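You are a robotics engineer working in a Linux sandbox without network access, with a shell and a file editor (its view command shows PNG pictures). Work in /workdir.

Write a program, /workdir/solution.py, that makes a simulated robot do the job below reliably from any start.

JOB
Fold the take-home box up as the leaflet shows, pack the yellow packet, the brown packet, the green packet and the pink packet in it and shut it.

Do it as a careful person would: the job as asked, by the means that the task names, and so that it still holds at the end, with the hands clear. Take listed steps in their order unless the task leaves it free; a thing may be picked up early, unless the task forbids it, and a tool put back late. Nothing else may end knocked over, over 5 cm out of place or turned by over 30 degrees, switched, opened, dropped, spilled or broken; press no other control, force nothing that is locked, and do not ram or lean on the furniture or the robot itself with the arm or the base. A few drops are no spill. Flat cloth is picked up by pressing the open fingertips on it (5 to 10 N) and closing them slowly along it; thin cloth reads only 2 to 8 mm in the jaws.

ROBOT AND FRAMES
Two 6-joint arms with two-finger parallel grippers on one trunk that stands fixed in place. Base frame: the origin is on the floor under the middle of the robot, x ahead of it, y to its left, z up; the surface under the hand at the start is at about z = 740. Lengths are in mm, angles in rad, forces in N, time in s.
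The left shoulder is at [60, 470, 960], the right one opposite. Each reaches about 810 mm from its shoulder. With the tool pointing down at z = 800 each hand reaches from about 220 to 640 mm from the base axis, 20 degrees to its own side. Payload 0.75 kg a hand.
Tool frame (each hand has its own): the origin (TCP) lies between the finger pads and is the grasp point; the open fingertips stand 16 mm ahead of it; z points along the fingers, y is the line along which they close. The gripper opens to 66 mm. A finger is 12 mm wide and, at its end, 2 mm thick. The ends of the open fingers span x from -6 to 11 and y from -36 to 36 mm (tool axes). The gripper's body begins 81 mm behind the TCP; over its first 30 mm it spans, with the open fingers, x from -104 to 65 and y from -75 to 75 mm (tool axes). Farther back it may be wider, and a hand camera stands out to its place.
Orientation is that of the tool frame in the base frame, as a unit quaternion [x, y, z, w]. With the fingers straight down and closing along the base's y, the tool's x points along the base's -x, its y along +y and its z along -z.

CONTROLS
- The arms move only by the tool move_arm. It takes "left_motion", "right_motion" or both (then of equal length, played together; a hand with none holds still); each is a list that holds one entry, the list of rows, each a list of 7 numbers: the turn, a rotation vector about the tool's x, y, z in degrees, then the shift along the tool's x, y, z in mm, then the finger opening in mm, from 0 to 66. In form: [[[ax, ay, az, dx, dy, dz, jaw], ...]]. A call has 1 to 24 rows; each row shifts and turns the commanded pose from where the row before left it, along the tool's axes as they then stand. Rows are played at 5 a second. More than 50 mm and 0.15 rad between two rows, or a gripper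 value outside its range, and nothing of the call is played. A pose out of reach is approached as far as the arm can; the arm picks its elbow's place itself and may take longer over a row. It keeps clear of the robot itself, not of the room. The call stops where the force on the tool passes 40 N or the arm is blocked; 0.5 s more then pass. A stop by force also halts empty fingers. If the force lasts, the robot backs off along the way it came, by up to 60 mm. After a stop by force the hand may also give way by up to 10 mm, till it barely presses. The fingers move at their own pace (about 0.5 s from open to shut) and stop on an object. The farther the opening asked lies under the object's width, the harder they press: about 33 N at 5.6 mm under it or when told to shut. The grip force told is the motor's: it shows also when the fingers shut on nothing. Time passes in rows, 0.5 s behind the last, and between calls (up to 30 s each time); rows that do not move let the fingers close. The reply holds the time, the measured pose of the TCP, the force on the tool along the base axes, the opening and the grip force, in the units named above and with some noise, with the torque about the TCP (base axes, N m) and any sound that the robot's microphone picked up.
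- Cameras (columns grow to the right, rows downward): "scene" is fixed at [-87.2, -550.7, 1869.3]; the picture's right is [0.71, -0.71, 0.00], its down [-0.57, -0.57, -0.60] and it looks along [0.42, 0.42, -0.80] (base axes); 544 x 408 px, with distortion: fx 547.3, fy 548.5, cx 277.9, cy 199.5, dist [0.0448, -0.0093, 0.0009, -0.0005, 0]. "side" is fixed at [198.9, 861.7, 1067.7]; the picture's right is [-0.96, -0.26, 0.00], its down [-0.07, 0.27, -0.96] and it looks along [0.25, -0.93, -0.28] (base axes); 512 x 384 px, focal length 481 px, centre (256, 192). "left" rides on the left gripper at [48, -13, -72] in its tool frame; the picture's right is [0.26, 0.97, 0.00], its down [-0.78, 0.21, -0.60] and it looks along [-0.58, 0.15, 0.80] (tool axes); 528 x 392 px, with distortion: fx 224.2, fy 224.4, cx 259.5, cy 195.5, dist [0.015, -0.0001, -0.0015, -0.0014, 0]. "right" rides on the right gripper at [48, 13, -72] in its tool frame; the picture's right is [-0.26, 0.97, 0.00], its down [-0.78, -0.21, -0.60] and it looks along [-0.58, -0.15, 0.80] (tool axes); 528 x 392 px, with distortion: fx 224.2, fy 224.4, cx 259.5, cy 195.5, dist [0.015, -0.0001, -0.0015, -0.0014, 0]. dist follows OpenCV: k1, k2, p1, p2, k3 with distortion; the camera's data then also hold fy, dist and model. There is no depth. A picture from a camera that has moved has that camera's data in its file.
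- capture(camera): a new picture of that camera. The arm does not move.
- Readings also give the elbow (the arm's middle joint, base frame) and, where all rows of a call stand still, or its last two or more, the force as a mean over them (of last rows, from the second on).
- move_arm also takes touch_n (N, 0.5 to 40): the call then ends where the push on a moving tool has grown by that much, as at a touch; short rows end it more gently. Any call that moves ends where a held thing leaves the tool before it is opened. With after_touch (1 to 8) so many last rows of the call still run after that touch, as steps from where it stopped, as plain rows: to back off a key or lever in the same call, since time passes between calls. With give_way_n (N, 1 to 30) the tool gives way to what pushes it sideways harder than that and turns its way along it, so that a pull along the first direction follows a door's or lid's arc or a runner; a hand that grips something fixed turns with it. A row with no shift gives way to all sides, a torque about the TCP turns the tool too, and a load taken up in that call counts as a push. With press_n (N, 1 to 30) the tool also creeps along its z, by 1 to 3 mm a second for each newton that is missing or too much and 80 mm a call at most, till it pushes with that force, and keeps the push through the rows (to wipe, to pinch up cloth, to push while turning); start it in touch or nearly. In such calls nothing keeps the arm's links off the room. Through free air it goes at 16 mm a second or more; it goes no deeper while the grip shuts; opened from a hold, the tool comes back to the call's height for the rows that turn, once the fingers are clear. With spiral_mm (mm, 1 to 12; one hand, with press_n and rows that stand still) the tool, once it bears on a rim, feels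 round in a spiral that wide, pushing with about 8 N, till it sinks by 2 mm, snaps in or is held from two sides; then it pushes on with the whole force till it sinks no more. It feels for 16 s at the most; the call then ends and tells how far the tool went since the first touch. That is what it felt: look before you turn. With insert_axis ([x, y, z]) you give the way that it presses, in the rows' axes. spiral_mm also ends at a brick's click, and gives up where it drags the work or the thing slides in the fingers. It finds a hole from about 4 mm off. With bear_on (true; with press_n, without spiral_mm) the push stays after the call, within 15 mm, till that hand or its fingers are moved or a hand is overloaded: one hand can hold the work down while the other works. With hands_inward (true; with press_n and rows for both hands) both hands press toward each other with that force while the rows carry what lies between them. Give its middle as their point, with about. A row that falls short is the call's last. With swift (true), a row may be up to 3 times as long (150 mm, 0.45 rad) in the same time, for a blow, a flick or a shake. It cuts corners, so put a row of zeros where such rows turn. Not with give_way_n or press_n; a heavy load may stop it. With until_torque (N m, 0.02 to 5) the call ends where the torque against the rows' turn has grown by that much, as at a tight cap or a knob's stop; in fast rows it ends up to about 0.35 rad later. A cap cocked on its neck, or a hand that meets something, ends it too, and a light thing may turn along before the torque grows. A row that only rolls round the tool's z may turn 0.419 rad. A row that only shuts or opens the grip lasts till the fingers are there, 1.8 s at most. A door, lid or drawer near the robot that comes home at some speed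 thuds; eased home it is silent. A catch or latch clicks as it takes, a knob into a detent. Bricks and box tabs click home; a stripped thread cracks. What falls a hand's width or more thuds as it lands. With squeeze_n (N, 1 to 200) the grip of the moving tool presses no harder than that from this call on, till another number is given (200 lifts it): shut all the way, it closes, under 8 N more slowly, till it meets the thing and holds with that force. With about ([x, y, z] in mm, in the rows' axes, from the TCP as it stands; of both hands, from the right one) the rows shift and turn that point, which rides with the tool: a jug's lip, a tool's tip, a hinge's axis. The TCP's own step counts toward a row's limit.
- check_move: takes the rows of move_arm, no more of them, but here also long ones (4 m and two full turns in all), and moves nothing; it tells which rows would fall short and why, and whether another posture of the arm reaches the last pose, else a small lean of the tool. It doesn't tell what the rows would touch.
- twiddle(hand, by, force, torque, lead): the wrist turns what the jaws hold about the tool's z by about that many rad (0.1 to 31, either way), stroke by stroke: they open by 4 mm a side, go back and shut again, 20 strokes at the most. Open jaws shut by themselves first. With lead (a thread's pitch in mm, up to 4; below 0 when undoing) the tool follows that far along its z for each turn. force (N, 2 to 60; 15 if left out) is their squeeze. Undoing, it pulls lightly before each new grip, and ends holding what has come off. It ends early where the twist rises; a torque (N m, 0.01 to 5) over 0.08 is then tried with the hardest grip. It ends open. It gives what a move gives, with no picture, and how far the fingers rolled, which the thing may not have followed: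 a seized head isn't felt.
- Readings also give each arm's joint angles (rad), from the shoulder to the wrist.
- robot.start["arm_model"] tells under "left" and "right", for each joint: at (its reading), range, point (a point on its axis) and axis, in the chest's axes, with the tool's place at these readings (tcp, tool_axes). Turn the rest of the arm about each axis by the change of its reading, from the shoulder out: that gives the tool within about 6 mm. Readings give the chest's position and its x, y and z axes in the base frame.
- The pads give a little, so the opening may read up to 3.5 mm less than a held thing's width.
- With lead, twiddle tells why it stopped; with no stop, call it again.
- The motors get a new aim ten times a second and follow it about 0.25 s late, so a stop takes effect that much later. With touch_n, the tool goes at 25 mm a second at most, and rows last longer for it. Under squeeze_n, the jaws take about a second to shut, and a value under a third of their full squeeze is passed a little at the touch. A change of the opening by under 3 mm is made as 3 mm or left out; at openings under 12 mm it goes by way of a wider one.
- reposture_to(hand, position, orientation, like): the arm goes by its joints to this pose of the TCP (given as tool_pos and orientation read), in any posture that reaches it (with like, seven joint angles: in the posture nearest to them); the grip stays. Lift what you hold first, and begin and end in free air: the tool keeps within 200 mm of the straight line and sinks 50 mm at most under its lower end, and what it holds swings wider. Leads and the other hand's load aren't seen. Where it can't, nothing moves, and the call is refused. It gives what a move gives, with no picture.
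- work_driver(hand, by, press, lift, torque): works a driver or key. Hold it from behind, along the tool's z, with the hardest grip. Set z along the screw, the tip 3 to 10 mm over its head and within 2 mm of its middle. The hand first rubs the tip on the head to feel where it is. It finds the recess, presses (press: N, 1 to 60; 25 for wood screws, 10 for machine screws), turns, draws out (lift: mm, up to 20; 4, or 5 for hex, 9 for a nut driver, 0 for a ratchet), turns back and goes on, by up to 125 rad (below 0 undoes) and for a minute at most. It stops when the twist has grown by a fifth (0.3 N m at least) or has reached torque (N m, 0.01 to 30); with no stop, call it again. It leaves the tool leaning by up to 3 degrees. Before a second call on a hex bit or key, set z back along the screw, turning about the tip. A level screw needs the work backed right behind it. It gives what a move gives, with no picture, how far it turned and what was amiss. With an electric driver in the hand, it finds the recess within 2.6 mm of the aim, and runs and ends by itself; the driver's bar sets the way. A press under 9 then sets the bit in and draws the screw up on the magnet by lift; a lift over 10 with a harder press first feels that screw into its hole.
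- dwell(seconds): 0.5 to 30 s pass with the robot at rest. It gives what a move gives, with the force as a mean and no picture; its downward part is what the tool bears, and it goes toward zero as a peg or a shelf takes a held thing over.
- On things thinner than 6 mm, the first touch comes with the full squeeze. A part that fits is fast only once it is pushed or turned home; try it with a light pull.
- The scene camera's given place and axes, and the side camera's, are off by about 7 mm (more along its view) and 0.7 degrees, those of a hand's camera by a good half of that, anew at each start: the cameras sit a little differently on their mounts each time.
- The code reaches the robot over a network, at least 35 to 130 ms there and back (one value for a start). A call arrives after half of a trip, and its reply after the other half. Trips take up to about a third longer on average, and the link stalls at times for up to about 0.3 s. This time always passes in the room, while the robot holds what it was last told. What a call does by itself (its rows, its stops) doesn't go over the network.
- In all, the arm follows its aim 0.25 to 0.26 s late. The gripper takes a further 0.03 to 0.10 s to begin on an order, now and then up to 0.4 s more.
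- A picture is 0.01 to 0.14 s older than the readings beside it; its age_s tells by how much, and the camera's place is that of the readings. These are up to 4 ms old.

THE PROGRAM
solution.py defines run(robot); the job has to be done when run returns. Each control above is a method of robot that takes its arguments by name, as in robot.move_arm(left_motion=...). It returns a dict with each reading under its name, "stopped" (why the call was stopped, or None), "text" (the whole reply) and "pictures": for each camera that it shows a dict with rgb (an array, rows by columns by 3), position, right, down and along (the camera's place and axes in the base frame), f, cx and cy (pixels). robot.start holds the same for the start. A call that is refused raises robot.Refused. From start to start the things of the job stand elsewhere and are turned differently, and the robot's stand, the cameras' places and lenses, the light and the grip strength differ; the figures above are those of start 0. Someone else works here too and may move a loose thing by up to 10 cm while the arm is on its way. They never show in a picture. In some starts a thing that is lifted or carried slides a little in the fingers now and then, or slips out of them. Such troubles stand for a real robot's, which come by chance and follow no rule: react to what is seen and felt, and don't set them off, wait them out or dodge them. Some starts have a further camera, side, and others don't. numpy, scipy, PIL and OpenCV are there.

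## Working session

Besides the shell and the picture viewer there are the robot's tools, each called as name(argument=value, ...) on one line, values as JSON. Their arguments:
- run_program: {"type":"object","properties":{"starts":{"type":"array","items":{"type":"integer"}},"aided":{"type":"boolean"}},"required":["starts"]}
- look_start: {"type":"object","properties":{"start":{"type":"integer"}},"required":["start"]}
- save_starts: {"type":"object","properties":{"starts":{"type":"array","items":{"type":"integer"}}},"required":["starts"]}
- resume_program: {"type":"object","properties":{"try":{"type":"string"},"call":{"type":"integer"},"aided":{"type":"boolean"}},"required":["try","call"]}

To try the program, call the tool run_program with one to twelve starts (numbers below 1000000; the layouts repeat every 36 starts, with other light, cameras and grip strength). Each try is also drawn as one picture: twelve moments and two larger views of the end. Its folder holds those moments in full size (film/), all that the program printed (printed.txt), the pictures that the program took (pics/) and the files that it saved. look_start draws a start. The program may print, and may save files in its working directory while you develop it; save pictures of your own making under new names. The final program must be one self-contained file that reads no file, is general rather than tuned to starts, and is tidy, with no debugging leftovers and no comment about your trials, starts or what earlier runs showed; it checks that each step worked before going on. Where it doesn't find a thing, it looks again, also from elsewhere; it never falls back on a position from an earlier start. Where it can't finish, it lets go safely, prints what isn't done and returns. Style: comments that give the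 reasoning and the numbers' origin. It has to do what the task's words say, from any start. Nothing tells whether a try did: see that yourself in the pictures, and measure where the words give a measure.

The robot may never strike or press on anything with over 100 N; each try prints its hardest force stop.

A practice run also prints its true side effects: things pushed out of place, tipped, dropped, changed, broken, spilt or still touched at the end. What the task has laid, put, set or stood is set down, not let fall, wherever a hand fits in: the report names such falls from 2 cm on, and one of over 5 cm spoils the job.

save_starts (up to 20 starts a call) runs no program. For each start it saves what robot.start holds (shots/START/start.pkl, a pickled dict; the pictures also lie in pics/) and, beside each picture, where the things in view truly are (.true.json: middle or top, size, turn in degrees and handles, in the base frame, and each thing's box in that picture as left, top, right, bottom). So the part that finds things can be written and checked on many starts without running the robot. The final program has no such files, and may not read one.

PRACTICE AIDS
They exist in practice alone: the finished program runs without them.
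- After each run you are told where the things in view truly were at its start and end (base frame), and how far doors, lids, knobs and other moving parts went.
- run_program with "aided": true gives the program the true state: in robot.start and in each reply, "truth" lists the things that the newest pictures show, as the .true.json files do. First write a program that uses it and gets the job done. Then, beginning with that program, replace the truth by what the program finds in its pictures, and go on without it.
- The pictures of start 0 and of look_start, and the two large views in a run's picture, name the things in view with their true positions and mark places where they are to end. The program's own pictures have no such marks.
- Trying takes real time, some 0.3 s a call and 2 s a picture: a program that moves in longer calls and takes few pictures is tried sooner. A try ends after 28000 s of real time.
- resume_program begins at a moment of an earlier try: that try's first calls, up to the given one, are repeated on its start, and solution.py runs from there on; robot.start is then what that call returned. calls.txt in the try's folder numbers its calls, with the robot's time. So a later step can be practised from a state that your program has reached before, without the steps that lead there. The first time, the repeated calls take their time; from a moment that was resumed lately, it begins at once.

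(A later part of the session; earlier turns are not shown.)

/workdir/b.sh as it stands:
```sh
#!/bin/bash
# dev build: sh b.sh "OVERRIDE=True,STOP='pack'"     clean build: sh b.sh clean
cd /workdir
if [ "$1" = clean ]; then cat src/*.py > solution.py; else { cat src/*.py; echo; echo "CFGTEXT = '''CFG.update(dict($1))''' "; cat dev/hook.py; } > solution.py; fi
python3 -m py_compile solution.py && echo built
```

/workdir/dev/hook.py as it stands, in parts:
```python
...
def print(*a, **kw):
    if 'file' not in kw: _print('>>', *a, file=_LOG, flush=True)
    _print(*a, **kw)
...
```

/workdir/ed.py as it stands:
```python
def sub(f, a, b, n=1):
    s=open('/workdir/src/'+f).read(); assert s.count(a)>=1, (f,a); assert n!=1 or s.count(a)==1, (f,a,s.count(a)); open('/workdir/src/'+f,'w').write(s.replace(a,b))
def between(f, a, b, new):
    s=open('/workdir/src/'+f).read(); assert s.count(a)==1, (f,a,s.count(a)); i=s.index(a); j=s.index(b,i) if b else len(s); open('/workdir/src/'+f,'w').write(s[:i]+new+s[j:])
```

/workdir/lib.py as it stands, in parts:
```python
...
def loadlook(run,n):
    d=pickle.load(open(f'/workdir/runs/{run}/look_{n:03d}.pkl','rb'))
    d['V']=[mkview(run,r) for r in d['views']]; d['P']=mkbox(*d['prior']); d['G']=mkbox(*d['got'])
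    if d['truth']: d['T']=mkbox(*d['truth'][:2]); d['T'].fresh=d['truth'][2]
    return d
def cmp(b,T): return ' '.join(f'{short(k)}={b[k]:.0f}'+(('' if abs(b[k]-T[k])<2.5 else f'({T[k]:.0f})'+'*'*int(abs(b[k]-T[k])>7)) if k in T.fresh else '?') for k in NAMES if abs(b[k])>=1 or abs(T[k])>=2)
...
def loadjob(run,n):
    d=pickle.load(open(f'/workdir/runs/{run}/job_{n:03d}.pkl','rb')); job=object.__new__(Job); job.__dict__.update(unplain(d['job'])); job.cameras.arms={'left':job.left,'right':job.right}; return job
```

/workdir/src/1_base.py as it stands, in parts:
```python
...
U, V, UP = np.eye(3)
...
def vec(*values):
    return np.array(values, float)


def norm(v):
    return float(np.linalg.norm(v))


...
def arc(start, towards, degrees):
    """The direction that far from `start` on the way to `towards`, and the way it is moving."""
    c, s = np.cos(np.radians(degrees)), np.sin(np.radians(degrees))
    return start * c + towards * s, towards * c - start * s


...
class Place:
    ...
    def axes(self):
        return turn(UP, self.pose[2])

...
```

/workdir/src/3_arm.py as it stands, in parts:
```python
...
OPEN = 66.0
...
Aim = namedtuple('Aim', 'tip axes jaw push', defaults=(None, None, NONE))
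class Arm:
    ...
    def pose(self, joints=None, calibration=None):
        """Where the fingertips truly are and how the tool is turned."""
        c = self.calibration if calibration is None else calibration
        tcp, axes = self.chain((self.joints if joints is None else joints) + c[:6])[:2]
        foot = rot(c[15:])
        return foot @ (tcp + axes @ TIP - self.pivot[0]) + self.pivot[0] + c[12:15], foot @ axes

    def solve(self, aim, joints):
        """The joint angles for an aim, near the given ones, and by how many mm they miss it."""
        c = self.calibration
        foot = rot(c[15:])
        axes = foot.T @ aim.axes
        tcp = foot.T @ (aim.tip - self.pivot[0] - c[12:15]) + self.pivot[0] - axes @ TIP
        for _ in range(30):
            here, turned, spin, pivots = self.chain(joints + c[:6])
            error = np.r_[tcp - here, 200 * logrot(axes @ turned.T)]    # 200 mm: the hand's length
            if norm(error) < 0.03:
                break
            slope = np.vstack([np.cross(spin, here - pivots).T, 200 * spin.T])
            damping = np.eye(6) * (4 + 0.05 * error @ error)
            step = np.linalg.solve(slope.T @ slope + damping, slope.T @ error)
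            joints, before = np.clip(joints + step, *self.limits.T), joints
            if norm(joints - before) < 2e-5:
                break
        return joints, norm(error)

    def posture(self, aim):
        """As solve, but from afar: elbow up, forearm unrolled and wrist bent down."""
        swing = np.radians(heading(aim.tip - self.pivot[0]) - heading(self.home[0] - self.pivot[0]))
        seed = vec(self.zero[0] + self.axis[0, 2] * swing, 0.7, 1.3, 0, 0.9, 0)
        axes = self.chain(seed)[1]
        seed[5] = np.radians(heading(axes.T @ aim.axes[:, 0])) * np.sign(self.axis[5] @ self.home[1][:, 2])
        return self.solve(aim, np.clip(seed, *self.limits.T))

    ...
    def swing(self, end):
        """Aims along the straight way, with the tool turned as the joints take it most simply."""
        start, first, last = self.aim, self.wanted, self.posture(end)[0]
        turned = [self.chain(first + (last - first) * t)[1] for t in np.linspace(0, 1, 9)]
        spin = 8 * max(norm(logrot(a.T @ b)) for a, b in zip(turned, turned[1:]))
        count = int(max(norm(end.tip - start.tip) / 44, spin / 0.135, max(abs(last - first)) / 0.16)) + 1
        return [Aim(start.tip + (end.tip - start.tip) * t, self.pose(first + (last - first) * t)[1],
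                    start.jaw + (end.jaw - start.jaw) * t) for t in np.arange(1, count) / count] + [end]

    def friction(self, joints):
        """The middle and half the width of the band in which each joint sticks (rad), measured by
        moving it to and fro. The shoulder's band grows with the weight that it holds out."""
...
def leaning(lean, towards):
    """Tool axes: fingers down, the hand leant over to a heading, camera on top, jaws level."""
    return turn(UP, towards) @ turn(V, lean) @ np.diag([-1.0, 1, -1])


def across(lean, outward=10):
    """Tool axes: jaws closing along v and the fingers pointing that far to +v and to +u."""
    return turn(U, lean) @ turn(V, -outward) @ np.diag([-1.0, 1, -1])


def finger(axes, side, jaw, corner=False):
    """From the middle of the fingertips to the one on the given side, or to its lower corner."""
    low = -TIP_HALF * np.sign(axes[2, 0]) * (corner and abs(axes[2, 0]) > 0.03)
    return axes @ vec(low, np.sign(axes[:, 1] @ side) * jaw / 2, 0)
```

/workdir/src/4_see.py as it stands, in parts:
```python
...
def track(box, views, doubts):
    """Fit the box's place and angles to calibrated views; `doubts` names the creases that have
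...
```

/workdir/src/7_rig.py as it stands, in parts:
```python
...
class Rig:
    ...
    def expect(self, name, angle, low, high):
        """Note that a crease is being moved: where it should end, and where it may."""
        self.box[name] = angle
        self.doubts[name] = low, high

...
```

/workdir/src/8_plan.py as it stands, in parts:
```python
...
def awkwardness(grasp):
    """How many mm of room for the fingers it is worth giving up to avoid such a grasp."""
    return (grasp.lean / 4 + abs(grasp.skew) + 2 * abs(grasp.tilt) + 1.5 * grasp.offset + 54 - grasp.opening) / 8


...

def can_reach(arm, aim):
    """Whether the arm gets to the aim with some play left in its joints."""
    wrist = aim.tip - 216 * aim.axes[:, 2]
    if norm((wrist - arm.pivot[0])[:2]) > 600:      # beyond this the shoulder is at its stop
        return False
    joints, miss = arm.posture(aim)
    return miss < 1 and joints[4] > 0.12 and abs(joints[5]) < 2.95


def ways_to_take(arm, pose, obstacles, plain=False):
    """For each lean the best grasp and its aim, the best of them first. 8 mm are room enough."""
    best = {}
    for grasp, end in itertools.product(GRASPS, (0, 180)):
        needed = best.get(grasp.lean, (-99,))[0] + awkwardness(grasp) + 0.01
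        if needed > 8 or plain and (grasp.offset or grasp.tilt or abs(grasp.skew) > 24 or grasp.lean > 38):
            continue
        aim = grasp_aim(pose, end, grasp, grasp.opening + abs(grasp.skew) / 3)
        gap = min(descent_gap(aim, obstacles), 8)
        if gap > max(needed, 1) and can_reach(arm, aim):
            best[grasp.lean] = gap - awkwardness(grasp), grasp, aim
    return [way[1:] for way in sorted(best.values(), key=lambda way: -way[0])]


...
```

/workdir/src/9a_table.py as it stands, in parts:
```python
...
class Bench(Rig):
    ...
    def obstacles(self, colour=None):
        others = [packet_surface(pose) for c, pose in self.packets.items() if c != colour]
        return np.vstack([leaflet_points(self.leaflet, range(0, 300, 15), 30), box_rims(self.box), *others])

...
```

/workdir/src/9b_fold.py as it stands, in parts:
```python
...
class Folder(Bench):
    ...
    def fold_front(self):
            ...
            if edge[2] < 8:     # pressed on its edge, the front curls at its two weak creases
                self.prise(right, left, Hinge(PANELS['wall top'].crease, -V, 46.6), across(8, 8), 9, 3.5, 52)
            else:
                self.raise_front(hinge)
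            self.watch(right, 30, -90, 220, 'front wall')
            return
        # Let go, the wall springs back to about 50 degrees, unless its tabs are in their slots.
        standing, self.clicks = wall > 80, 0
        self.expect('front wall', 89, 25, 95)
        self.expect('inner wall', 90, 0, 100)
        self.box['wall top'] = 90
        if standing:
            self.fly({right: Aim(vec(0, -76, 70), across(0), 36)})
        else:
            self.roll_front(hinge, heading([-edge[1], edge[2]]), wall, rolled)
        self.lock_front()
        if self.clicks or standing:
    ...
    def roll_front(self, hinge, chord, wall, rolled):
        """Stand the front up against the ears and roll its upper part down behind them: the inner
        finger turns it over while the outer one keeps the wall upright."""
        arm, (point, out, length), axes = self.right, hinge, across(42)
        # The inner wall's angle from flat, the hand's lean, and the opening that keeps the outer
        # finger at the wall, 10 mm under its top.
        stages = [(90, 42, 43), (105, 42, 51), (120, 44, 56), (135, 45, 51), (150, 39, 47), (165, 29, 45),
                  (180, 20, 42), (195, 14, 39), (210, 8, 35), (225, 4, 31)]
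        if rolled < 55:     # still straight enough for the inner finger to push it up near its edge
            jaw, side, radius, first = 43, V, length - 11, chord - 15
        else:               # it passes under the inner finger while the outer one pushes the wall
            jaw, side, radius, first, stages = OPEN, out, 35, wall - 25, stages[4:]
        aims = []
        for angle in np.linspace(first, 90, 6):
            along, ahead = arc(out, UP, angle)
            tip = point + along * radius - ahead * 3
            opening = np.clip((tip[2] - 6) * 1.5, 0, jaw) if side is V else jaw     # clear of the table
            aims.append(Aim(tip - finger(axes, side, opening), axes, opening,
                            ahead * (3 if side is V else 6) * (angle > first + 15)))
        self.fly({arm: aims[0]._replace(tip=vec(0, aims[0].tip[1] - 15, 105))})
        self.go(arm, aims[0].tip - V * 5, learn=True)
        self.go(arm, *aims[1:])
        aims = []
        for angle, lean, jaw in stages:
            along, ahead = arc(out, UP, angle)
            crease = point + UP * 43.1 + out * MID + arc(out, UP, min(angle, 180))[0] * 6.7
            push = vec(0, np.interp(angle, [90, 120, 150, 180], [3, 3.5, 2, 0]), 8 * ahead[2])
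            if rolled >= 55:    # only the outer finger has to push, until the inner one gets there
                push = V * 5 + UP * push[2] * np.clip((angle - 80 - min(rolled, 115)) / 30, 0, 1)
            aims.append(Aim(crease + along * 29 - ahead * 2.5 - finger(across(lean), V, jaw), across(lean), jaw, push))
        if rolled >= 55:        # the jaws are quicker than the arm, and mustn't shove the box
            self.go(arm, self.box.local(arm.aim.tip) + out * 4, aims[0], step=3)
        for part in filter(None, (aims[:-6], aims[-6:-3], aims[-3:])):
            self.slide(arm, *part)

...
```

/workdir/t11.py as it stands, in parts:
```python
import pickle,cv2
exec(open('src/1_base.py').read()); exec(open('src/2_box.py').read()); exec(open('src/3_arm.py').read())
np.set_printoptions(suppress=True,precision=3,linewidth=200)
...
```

```bash
cd /workdir && cat > e1.py <<'E'
from ed import sub
sub('3_arm.py', """            step = np.linalg.solve(slope.T @ slope + damping, slope.T @ error)
            joints, before""", """            step = np.linalg.solve(slope.T @ slope + damping, slope.T @ error)
            # At full stretch the other joints must do without the shoulder or the elbow.
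            slope[:, 1] *= joints[1] < self.limits[1, 1] or step[1] < 0
            slope[:, 2] *= joints[2] > self.limits[2, 0] or step[2] > 0
            step = np.linalg.solve(slope.T @ slope + damping, slope.T @ error)
            joints, before""")
sub('3_arm.py', """        count = int(max(norm(end.tip - start.tip) / 44, spin / 0.135, max(abs(last - first)) / 0.16)) + 1
        return [Aim(start.tip + (end.tip - start.tip) * t, self.pose(first + (last - first) * t)[1],
                    start.jaw + (end.jaw - start.jaw) * t) for t in np.arange(1, count) / count] + [end]
""", """        count = int(max(norm(end.tip - start.tip) / 44, spin / 0.135, max(abs(last - first)) / 0.16)) + 1
        # Stopped short, a stretched arm rings for a second, by degrees that no reading shows.
        way = np.cumsum(np.convolve(np.ones(count), [1, 2, 2, 1]))
        return [Aim(start.tip + (end.tip - start.tip) * t, self.pose(first + (last - first) * t)[1],
                    start.jaw + (end.jaw - start.jaw) * t) for t in way[:-1] / way[-1]] + [end]
""")
sub('8_plan.py', """def can_reach(arm, aim):
    \"\"\"Whether the arm gets to the aim with some play left in its joints.\"\"\"
    wrist = aim.tip - 216 * aim.axes[:, 2]
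    if norm((wrist - arm.pivot[0])[:2]) > 600:      # beyond this the shoulder is at its stop
""", """def stretch(arm, aim):
    \"\"\"How far out from the shoulder the wrist is, which lies 216 mm behind the fingertips.\"\"\"
    return norm((aim.tip - 216 * aim.axes[:, 2] - arm.pivot[0])[:2])


def can_reach(arm, aim):
    \"\"\"Whether the arm gets to the aim with some play left in its joints.\"\"\"
    if stretch(arm, aim) > 600:         # beyond this the shoulder is at its stop
""")
sub('8_plan.py', """        if gap > max(needed, 1) and can_reach(arm, aim):
            best[grasp.lean] = gap - awkwardness(grasp), grasp, aim
""", """        worth = gap - max(stretch(arm, aim) - 555, 0) / 15      # stretched, the arm is less steady
        if gap > 1 and worth > needed and can_reach(arm, aim):
            best[grasp.lean] = worth - awkwardness(grasp), grasp, aim
""")
sub('9b_fold.py', """        # The inner wall's angle from flat, the hand's lean, and the opening that keeps the outer
        # finger at the wall, 10 mm under its top.
        stages = [(90, 42, 43), (105, 42, 51), (120, 44, 56), (135, 45, 51), (150, 39, 47), (165, 29, 45),
                  (180, 20, 42), (195, 14, 39), (210, 8, 35), (225, 4, 31)]
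        if rolled < 55:     # still straight enough for the inner finger to push it up near its edge
            jaw, side, radius, first = 43, V, length - 11, chord - 15
        else:               # it passes under the inner finger while the outer one pushes the wall
            jaw, side, radius, first, stages = OPEN, out, 35, wall - 25, stages[4:]
        aims = []
        for angle in np.linspace(first, 90, 6):
            along, ahead = arc(out, UP, angle)
""", """        # The inner wall's angle from flat, how far along it the inner finger pushes, the hand's
        # lean, and the opening that keeps the outer finger at the wall, 10 mm under its top. Pushed
        # nearer its edge at first, it would curl away under the finger with the wall still slanting.
        stages = [(90, 15, 42, 43), (105, 18, 42, 46), (120, 21, 44, 49), (135, 24, 45, 46),
                  (150, 27, 39, 45), (165, 29, 29, 45), (180, 29, 20, 42), (195, 29, 14, 39),
                  (210, 29, 8, 35), (225, 29, 4, 31)]
        if rolled < 55:     # still straight enough for the inner finger to push it up
            jaw, side, radii, first = 43, V, np.linspace(length - 11, 63, 6), chord - 15
        else:               # it passes under the inner finger while the outer one pushes the wall
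            jaw, side, radii, first, stages = OPEN, out, [35] * 6, wall - 25, stages[4:]
        aims = []
        for angle, radius in zip(np.linspace(first, 90, 6), radii):
            along, ahead = arc(out, UP, angle)
""")
sub('9b_fold.py', "ahead * (3 if side is V else 6)", "ahead * (4 if side is V else 6)")
sub('9b_fold.py', "        for angle, lean, jaw in stages:", "        for angle, radius, lean, jaw in stages:")
sub('9b_fold.py', "[3, 3.5, 2, 0]", "[4, 4.5, 2.5, 0]")
sub('9b_fold.py', "aims.append(Aim(crease + along * 29 - ahead * 2.5 - finger(across(lean), V, jaw), across(lean), jaw, push))",
 "tip = crease + along * radius - ahead * 2.5\n            aims.append(Aim(tip - finger(across(lean), V, jaw), across(lean), jaw, push))")
sub('9b_fold.py', "self.expect('front wall', 89, 25, 95)", "self.expect('front wall', 89, 42, 95)")
E
python3 e1.py && cat > t30.py <<'E'
from lib import *
job=loadjob('070_start29',14); a=job.right
for z in (800,868,917,960):
    aim=Aim(vec(516,-139,z),leaning(10,0)); j,m=a.posture(aim); print(z,j,m,a.pose(j)[0]-aim.tip)
for g,t in ways_to_take(a,job.packets['green'],job.obstacles('green')): print(g,stretch(a,t))
for n in (306,327,348,369):
    d=loadlook('070_start26',n); b=d['P']; q,left=track(b,d['V'],{'front wall':(42,95),'inner wall':(0,100)}); print(n,q,cmp(b,d['T']),left)
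E
python3 t30.py; cat src/9c_lid.py
```

```text
800 [0.61 1.12 0.53 0.08 1.56 0.61] 0.00446960864070141 [-0. -0. -0.]
868 [0.61 1.04 0.45 0.09 1.7  0.63] 4.721499859456028 [-2.6  -1.72 -0.76]
917 [0.61 0.96 0.45 0.09 1.75 0.64] 13.238122066480386 [-7.2  -4.75 -2.9 ]
960 [0.61 0.89 0.45 0.09 1.79 0.65] 23.086113615901667 [-12.36  -8.12  -6.22]
Grasp(lean=10, skew=0, tilt=0, offset=0, opening=54) 516.0703181507956
Grasp(lean=20, skew=0, tilt=0, offset=0, opening=54) 488.6242536431415
Grasp(lean=30, skew=0, tilt=0, offset=0, opening=54) 463.98938367749014
Grasp(lean=38, skew=0, tilt=0, offset=0, opening=54) 446.74553845901374
Grasp(lean=45, skew=0, tilt=0, offset=0, opening=54) 433.64582648606836
306 0.666164770438592 ns=88 nfe=86 nbe=85 fs=86 ffe=85 fbe=84 fw=57(48)* wt=7(25)* iw=7 {}
327 0.6979923176972684 ns=87 nfe=85 nbe=85 fs=86 ffe=85 fbe=84 fw=55(50) wt=10(25)* iw=10(5) {}
348 0.6808117838084231 ns=87 nfe=86 nbe=85 fs=86 ffe=85 fbe=84 fw=55(50) wt=10(23)* iw=10(5) {}
369 0.6956067491510604 ns=87 nfe=85 nbe=85 fs=85 ffe=85 fbe=84 fw=58(51)* wt=8(24)* iw=8(5) {}


# ----------------------------------------------------------------------- the lid and the packing

BACK = PANELS['back wall'].crease
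WALL, LID = PANELS['back wall'].length, PANELS['lid'].length
RIM = WALL + CARD                     # the height of the shut box
PACKING_U = (57, 19, -19, -57)        # four 30 mm packets side by side, with room for the fingertips


def lid_front(swing):
    """With back wall and lid swung by this much in all (the wall goes first): the middle of the
    lid's front crease, the way along the lid to it, and the way that it moves."""
    along, ahead = arc(V, UP, swing)
    return BACK + arc(V, UP, min(swing, 90))[0] * WALL + along * LID, along, ahead


def behind_lid(swing, lap=35):
    """The left hand's shut fingers behind the lid, reaching `lap` mm past its front crease."""
    (front, _, ahead), axes = lid_front(swing), leaning(42, 90)
    along, normal = arc(V, UP, max(62, swing))
    tip = front - ahead * MID - along * lap - normal * TIP_HALF * abs(axes[:, 0] @ normal)
    return Aim(tip, axes, 0, ahead * (1.4 if swing < 90 else 2))


def astride(gape, flap, lean, force=0.0):
    """The right hand over the lid's front crease, one finger on the lid and one on the flap."""
    front, _, down = lid_front(180 - gape)
    along, inward = arc(V, UP, 180 - gape + flap)
    low, closing = front + along * 22 - inward * MID, arc(V, UP, lean)[0]
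    jaw = (front - down * MID - low) @ down / (closing @ down)
    return Aim(low + closing * jaw / 2, across(lean), jaw, inward * force + down * 1.5)


class Packer(Folder):
    def __init__(self, robot):
        super().__init__(robot)
        self.counted = False        # whether the tray has been looked into since a packet was moved
        self.shut = False           # None after an attempt, until it has been looked at

    def swing(self):
        return self.box['back wall'] + self.box['lid']

    def raise_lid(self):
        """Lift lid and back wall by the flap until a finger fits behind, then push them upright."""
        left, right = self.left, self.right
        self.rise(left, 110)
        if self.hold(right, 0, 0, leaning(35, -90), 14):
            self.watch(left, 30, 240, 240)
        swing, flap = self.swing(), self.box['flap']
        self.expect('back wall', 19 if swing < 12 else 40, 0, 70)
        self.expect('lid', 1 if swing < 12 else 5, -8, 30)
        self.expect('flap', flap, 30, 100)
        if swing < 12:
            def at(angle):
                along, ahead = arc(V, UP, angle)
                lean = min(angle + flap - 88, 8)    # more would be out of the wrist's reach
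                return Aim(BACK + along * (WALL + LID) + arc(V, UP, 90 + lean)[0] * 20, across(lean),
                           push=ahead * 1.3 * (angle > swing))

            start = at(swing)
            self.fly({left: start._replace(tip=start.tip - start.axes[:, 2] * 60, jaw=44)})
            self.go(left, start, step=20, learn=True)
            self.grip(left, 0)
            self.go(left, *[at(angle) for angle in np.linspace(swing, 62, 12)[1:]])
            self.wait(1.5)
            self.go(left, *[at(angle) for angle in (51, 40, 30)], still=0)
            self.grip(left, 40)
            self.go(left, at(30).tip - at(30).axes[:, 2] * 45, still=0)
        else:
            self.get_behind_lid(swing)
            self.go(left, *[behind_lid(angle) for angle in np.arange(swing + 2, 111, 6)], behind_lid(110))
            self.wait(2)
            self.go(left, *[behind_lid(angle)._replace(push=NONE) for angle in (95, 80, 70, 60, 50, 42)], still=0)
            self.go(left, behind_lid(42).tip + V * 60, behind_lid(42).tip + V * 75 + UP * 110, still=0)
        self.watch(left, 35, 220, 340)

    def get_behind_lid(self, swing):
        aim = behind_lid(swing)._replace(push=NONE)
        self.fly({self.left: aim._replace(tip=vec(0, aim.tip[1] + 75, max(aim.tip[2] + 70, self.tip(self.left)[2] - 40)))})
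        self.go(self.left, aim.tip + V * 55 + UP * 5, aim.tip + V * 10 - UP * 6, step=30, learn=True)

    def slot(self, colour):
        return vec(*self.box.world(vec(PACKING_U[COLOURS.index(colour)], 5, 0))[:2], self.box.pose[2] + 90)

    def pack(self, colour):
        """Lay a packet in its slot."""
        self.counted = False
        self.stand_by(self.left)
        if colour not in self.packets:
            self.seek_packet(colour)
        slot = self.slot(colour)

        def choose(pose):
            obstacles = self.obstacles(colour)
            for grasp, take in ways_to_take(self.right, pose, obstacles, plain=True):
                put = way_to_put(self.right, grasp, take, slot, obstacles, CARD)
                if put:
                    return grasp, take, put
            return None

        put = self.pick(colour, choose)
        if not put:         # too far off or too awkward to go straight in
            self.park([colour], [rectangle(self.box, -125, 125, -115, 300)], lambda pose: True)
            return
        inside = Aim(self.box.local(put.tip), self.box.axes.T @ put.axes)
        for _ in range(3):  # the box may be moved while the packet is on its way
            self.bring(put)
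            self.look()
            put, before = self.to_room(inside, put), put
            if norm(put.tip - before.tip) + 60 * norm(put.axes - before.axes) < 10:
                break
        self.set_down(put)

    def inside(self, pose):
        return (abs(self.box.local(packet_points(pose))[:, :2]) < [97, 100]).all()

    def in_tray(self, expected=()):
        """The poses of the packets in the tray, seen from high enough for all of it to show
        between the fingers; and from other places too, while one that is expected is missing."""
        seen = {}
        self.stand_by(self.left)
        for lean, v, distance in ((25, 15, 300), (8, 0, 340), (40, 25, 300)):
            self.watch(self.right, lean, v, distance)
            views = [view for view in self.views if view.camera == 'right']
            for colour in COLOURS:
                pose, share = find_packet(colour, views, self.box.pose, self.box)
                if share > 0.4 and self.inside(pose):
                    seen.setdefault(colour, pose)
            if all(colour in seen for colour in expected):
                break
        return seen

    def count_packed(self):
        """A packet that has fallen across the slots of later ones has to be laid anew."""
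        seen = self.in_tray([c for c in COLOURS if c not in self.packets or self.inside(self.packets[c])])
        wanted = [self.slot(colour) for colour in COLOURS if colour not in seen]
        self.packed = [colour for colour, pose in seen.items()
                       if not wanted or Plan([packet_points(pose)]).room(wanted, 45).min() > -12]
        self.packets = {colour: pose for colour, pose in {**self.packets, **seen}.items()
                        if colour not in self.packed}
        self.counted = True

    def shut_lid(self):
        """The left hand swings the lid over; the right one tucks the flap in behind the front
        wall and presses the lid home. One hand always keeps the light box from sliding away."""
        left, right = self.left, self.right
        swing, flap = self.swing(), self.box['flap']
        grip = vec(91.5, -40, 35)
        self.rise(right, 95)
        self.fly({right: Aim(grip + UP * 60, leaning(42, -90), 24)})
        self.go(right, grip, step=20, learn=True)
        self.grip(right, 0)
        if right.width < 0.5:
            raise Trouble("the far side isn't between the fingers")
        self.go(right, Aim(grip, push=-UP * 10))
        right.holding, held_at = True, right.pose()[0]
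        self.shut = None
        self.expect('back wall', 88, 30, 100)
        self.expect('lid', 92, 0, 105)
        self.get_behind_lid(swing)
        # Towards the end the fingers slide back on the lid, to leave its front to the other hand.
        self.go(left, *[behind_lid(angle, np.interp(angle, [120, 125, 144], [35, 48, 78]))
                        for angle in np.r_[np.arange(swing + 8, 121, 10), 125, 131, 138, 144] if angle > swing])
        right.holding = False
        self.box.pose[:2] += (right.pose()[0] - held_at)[:2]      # the hands now hide the box
        self.go(right, Aim(grip, jaw=14))
        self.go(right, grip + vec(0, -20, 22), grip + vec(0, -105, 55), still=0)
        self.go(left, behind_lid(150, 84), behind_lid(155, 88))
        start = astride(24, flap, 12)
        self.fly({right: start._replace(tip=start.tip - start.axes[:, 2] * 50 - V * 20, push=NONE)})
        self.go(right, start.tip - start.axes[:, 2] * 15, learn=True)
        self.go(right, start, astride(20, flap, 15), step=8)
        # The left fingertips go down behind the back wall as a stop.
        self.go(left, self.box.local(left.aim.tip) + vec(0, 20, 25), Aim(vec(0, 110, 80), leaning(14, 90), 40), still=0)
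        self.go(left, vec(0, 99, 12), step=20, learn=True)
        self.go(left, vec(0, 95, 1), Aim(vec(0, 95, 0), push=-UP * 20), step=5)
        left.holding = True
        self.play({right: self.path(right, *[astride(20 - 3 * t, flap + (100 - flap) * t, 15 + 18 * t, 7.5 * t)
                                            for t in np.arange(1, 7) / 6]),
                   left: self.braced(left, -V * 6, 6)}, still=2)
        for gape in (15, 13, 11, 9):
            self.go(right, astride(gape, 100, 35, 7.5))
        # The flap would spring out again if the lid rose at all. So the hand rolls off the flap
        # about the finger that is on the lid, and that finger presses the lid home.
        end = astride(9, 100, 35)
        v, z = (end.tip + finger(end.axes, V, end.jaw))[1:]

        def on_lid(height, lean, force):
            return Aim(vec(0, v, height) - finger(across(lean), V, end.jaw), across(lean), end.jaw, -UP * force)

        self.play({right: self.path(right, *[on_lid(z - (35 - lean) / 6, lean, 2) for lean in (30, 25, 19, 13, 7, 1)]),
                   left: self.braced(left, NONE, 3)}, still=0)
        self.go(right, on_lid(RIM, -10, 2), on_lid(RIM - 5, -10, 7), step=6)     # till the flap is on the base
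        self.wait(3)        # for the creases to set
        self.rise(right, 100)

    def inspect_lid(self):
        """A shut lid's edges lie on the tray's, which show in any case. So it is the packets
        that tell whether it is open."""
        self.expect('back wall', 88, 80, 95)
        self.expect('lid', 92, 65, 100)
        if len(self.in_tray()) > 1:
            self.expect('back wall', 53, 30, 75)
            self.expect('lid', 50, 0, 70)
            self.expect('flap', 50, 15, 80)
            self.stand_by(self.right)
            self.watch(self.left, 35, 220, 340, 'lid')
        self.shut = self.swing() > 175


# ------------------------------------------------------------------------------------- the job

class Job(Packer):
    def __init__(self, robot):
        super().__init__(robot)
        self.tries = Counter()
        self.finely_calibrated = False

    def lies_at(self, goal, edge, slack=1):
        """Whether the box is near enough to a place, with a flap that reaches to `edge` fit to prise."""
        catch = edge and -14 < self.table[0] - (self.box.pose[0] - edge) < 5
        return (abs(self.box.pose - goal) < vec(9, 14, 5) * slack).all() and not catch

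    def next_step(self):
        """The first thing that the latest look shows to be undone: its name and how to do it."""
        box = self.box
        if self.table is None:
            return 'find the things', self.survey
        if not box.locked:
            first = box['near side'] < 45
            goal = self.fitting(SIDE_PLACE, 135) if first else TRAY_PLACE
            fetched = [halfway(box.pose, goal)] * bool(box.pose[1] > FETCH_BEYOND)
            shapes = work_space(box.pose, *fetched, goal, TRAY_PLACE)

            # Once the folding has begun, only a real upset is set right.
            def in_the_way(pose):
                return Plan(shapes).room(pose)[0] < -15 * self.finely_calibrated

            movers = sorted((c for c in self.packets if in_the_way(self.packets[c])), key=lambda c: self.packets[c][1])
            if movers:
                return f'move the {movers[0]} packet aside', lambda: self.park(movers, shapes, in_the_way)
            begun = box['near side' if first else 'far side'] > 10
            if not self.lies_at(goal, 135 * (first and not begun), 1 + begun):
                return f'slide the {"blank" if first else "box"} into reach', lambda: self.drag(goal)
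            if not self.finely_calibrated:
                return 'calibrate the arms', self.get_set
            if box['front wall'] < 5:
                for name in ('near side', 'far side'):
                    if not FLAPS[name].low <= box[name] <= FLAPS[name].high and box[name.replace('side', 'back ear')] < 60:
                        return f'fold the {name} up', lambda: self.raise_flap(name)
                for name in ('far back ear', 'near back ear', 'far front ear', 'near front ear'):
                    if box[name] < 76:
                        return f'fold the {name} in', lambda: self.fold_ear(name)
            return 'fold the front wall', self.fold_front
        if self.swing() < 5:
            for name in ('far wing', 'near wing', 'flap'):
                if not FLAPS[name].low <= box[name] <= FLAPS[name].high:
                    goal = self.fitting(LID_PLACE, 121)
                    if not self.lies_at(goal, 121 * (box['near wing'] < 10)):
                        return 'slide the tray into reach', lambda: self.shift(goal)
                    return f'fold the {name} up', lambda: self.raise_flap(name)
        if self.swing() < 32:
            return 'raise the lid', self.raise_lid
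        if self.shut is False and not self.lies_at(LID_PLACE, 0, 3):
            return 'slide the tray back into reach', lambda: self.shift(LID_PLACE)
        if not self.counted:
            return 'look into the tray', self.count_packed
        for colour in COLOURS:
            if colour not in self.packed:
                return f'pack the {colour} packet', lambda: self.pack(colour)
        if self.shut is None:
            return 'see whether the lid is shut', self.inspect_lid
        if not self.shut:
            return 'shut the lid', self.shut_lid
        return None

    def get_set(self):
        self.fine_calibration()
        self.finely_calibrated = True

    def withdraw(self):
        """Let go of everything, putting a packet back first, and take the hands out of the way."""
        for _ in range(3):
            try:
                if self.has_packet():
                    self.bring(self.taken)
                    self.set_down(self.taken)
                self.carrying = None
                # A hand that pins the box goes last, so that the other one doesn't drag it along.
                worker, holder = sorted((self.left, self.right), key=lambda arm: arm.holding)
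                if holder.holding:
                    self.play({holder: [holder.aim._replace(push=-UP * 10)]})
                for arm in (worker, holder):
                    arm.holding = False
                    slack = arm.aim._replace(push=NONE, jaw=max(arm.jaw, arm.width + 10 * (arm.width > 1)))
                    self.play({arm: [slack]}, still=2, squeeze_n=200)
                    if arm.aim.tip[2] < TABLE + 200:
                        self.play({arm: arm.line(slack, slack._replace(tip=slack.tip - slack.axes[:, 2] * 50), 25)})
                        self.rise(arm, 110)
                self.stand_by(self.left, self.right)
                return
            except Trouble as trouble:
                print('While withdrawing:', trouble)

    def work(self):
        while step := self.next_step():
            name, action = step
            self.tries[name] += 1
            if self.tries[name] > 8 + 12 * (action == self.count_packed):
                raise GiveUp(f'could not {name}')
            try:
                action()
            except Trouble as trouble:
                print(f'Trouble when trying to {name}: {trouble}')
                self.withdraw()
                if self.table:
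                    self.look()


def run(robot):
    job = Job(robot)
    try:
        job.work()
        print('The box is folded, packed and shut.')
    except (GiveUp, Trouble, robot.Refused) as reason:
        print(f'Not done: {reason}.')
    job.withdraw()
```

```bash
cd /workdir && sh b.sh "MAX=8"
```

```text
built
```

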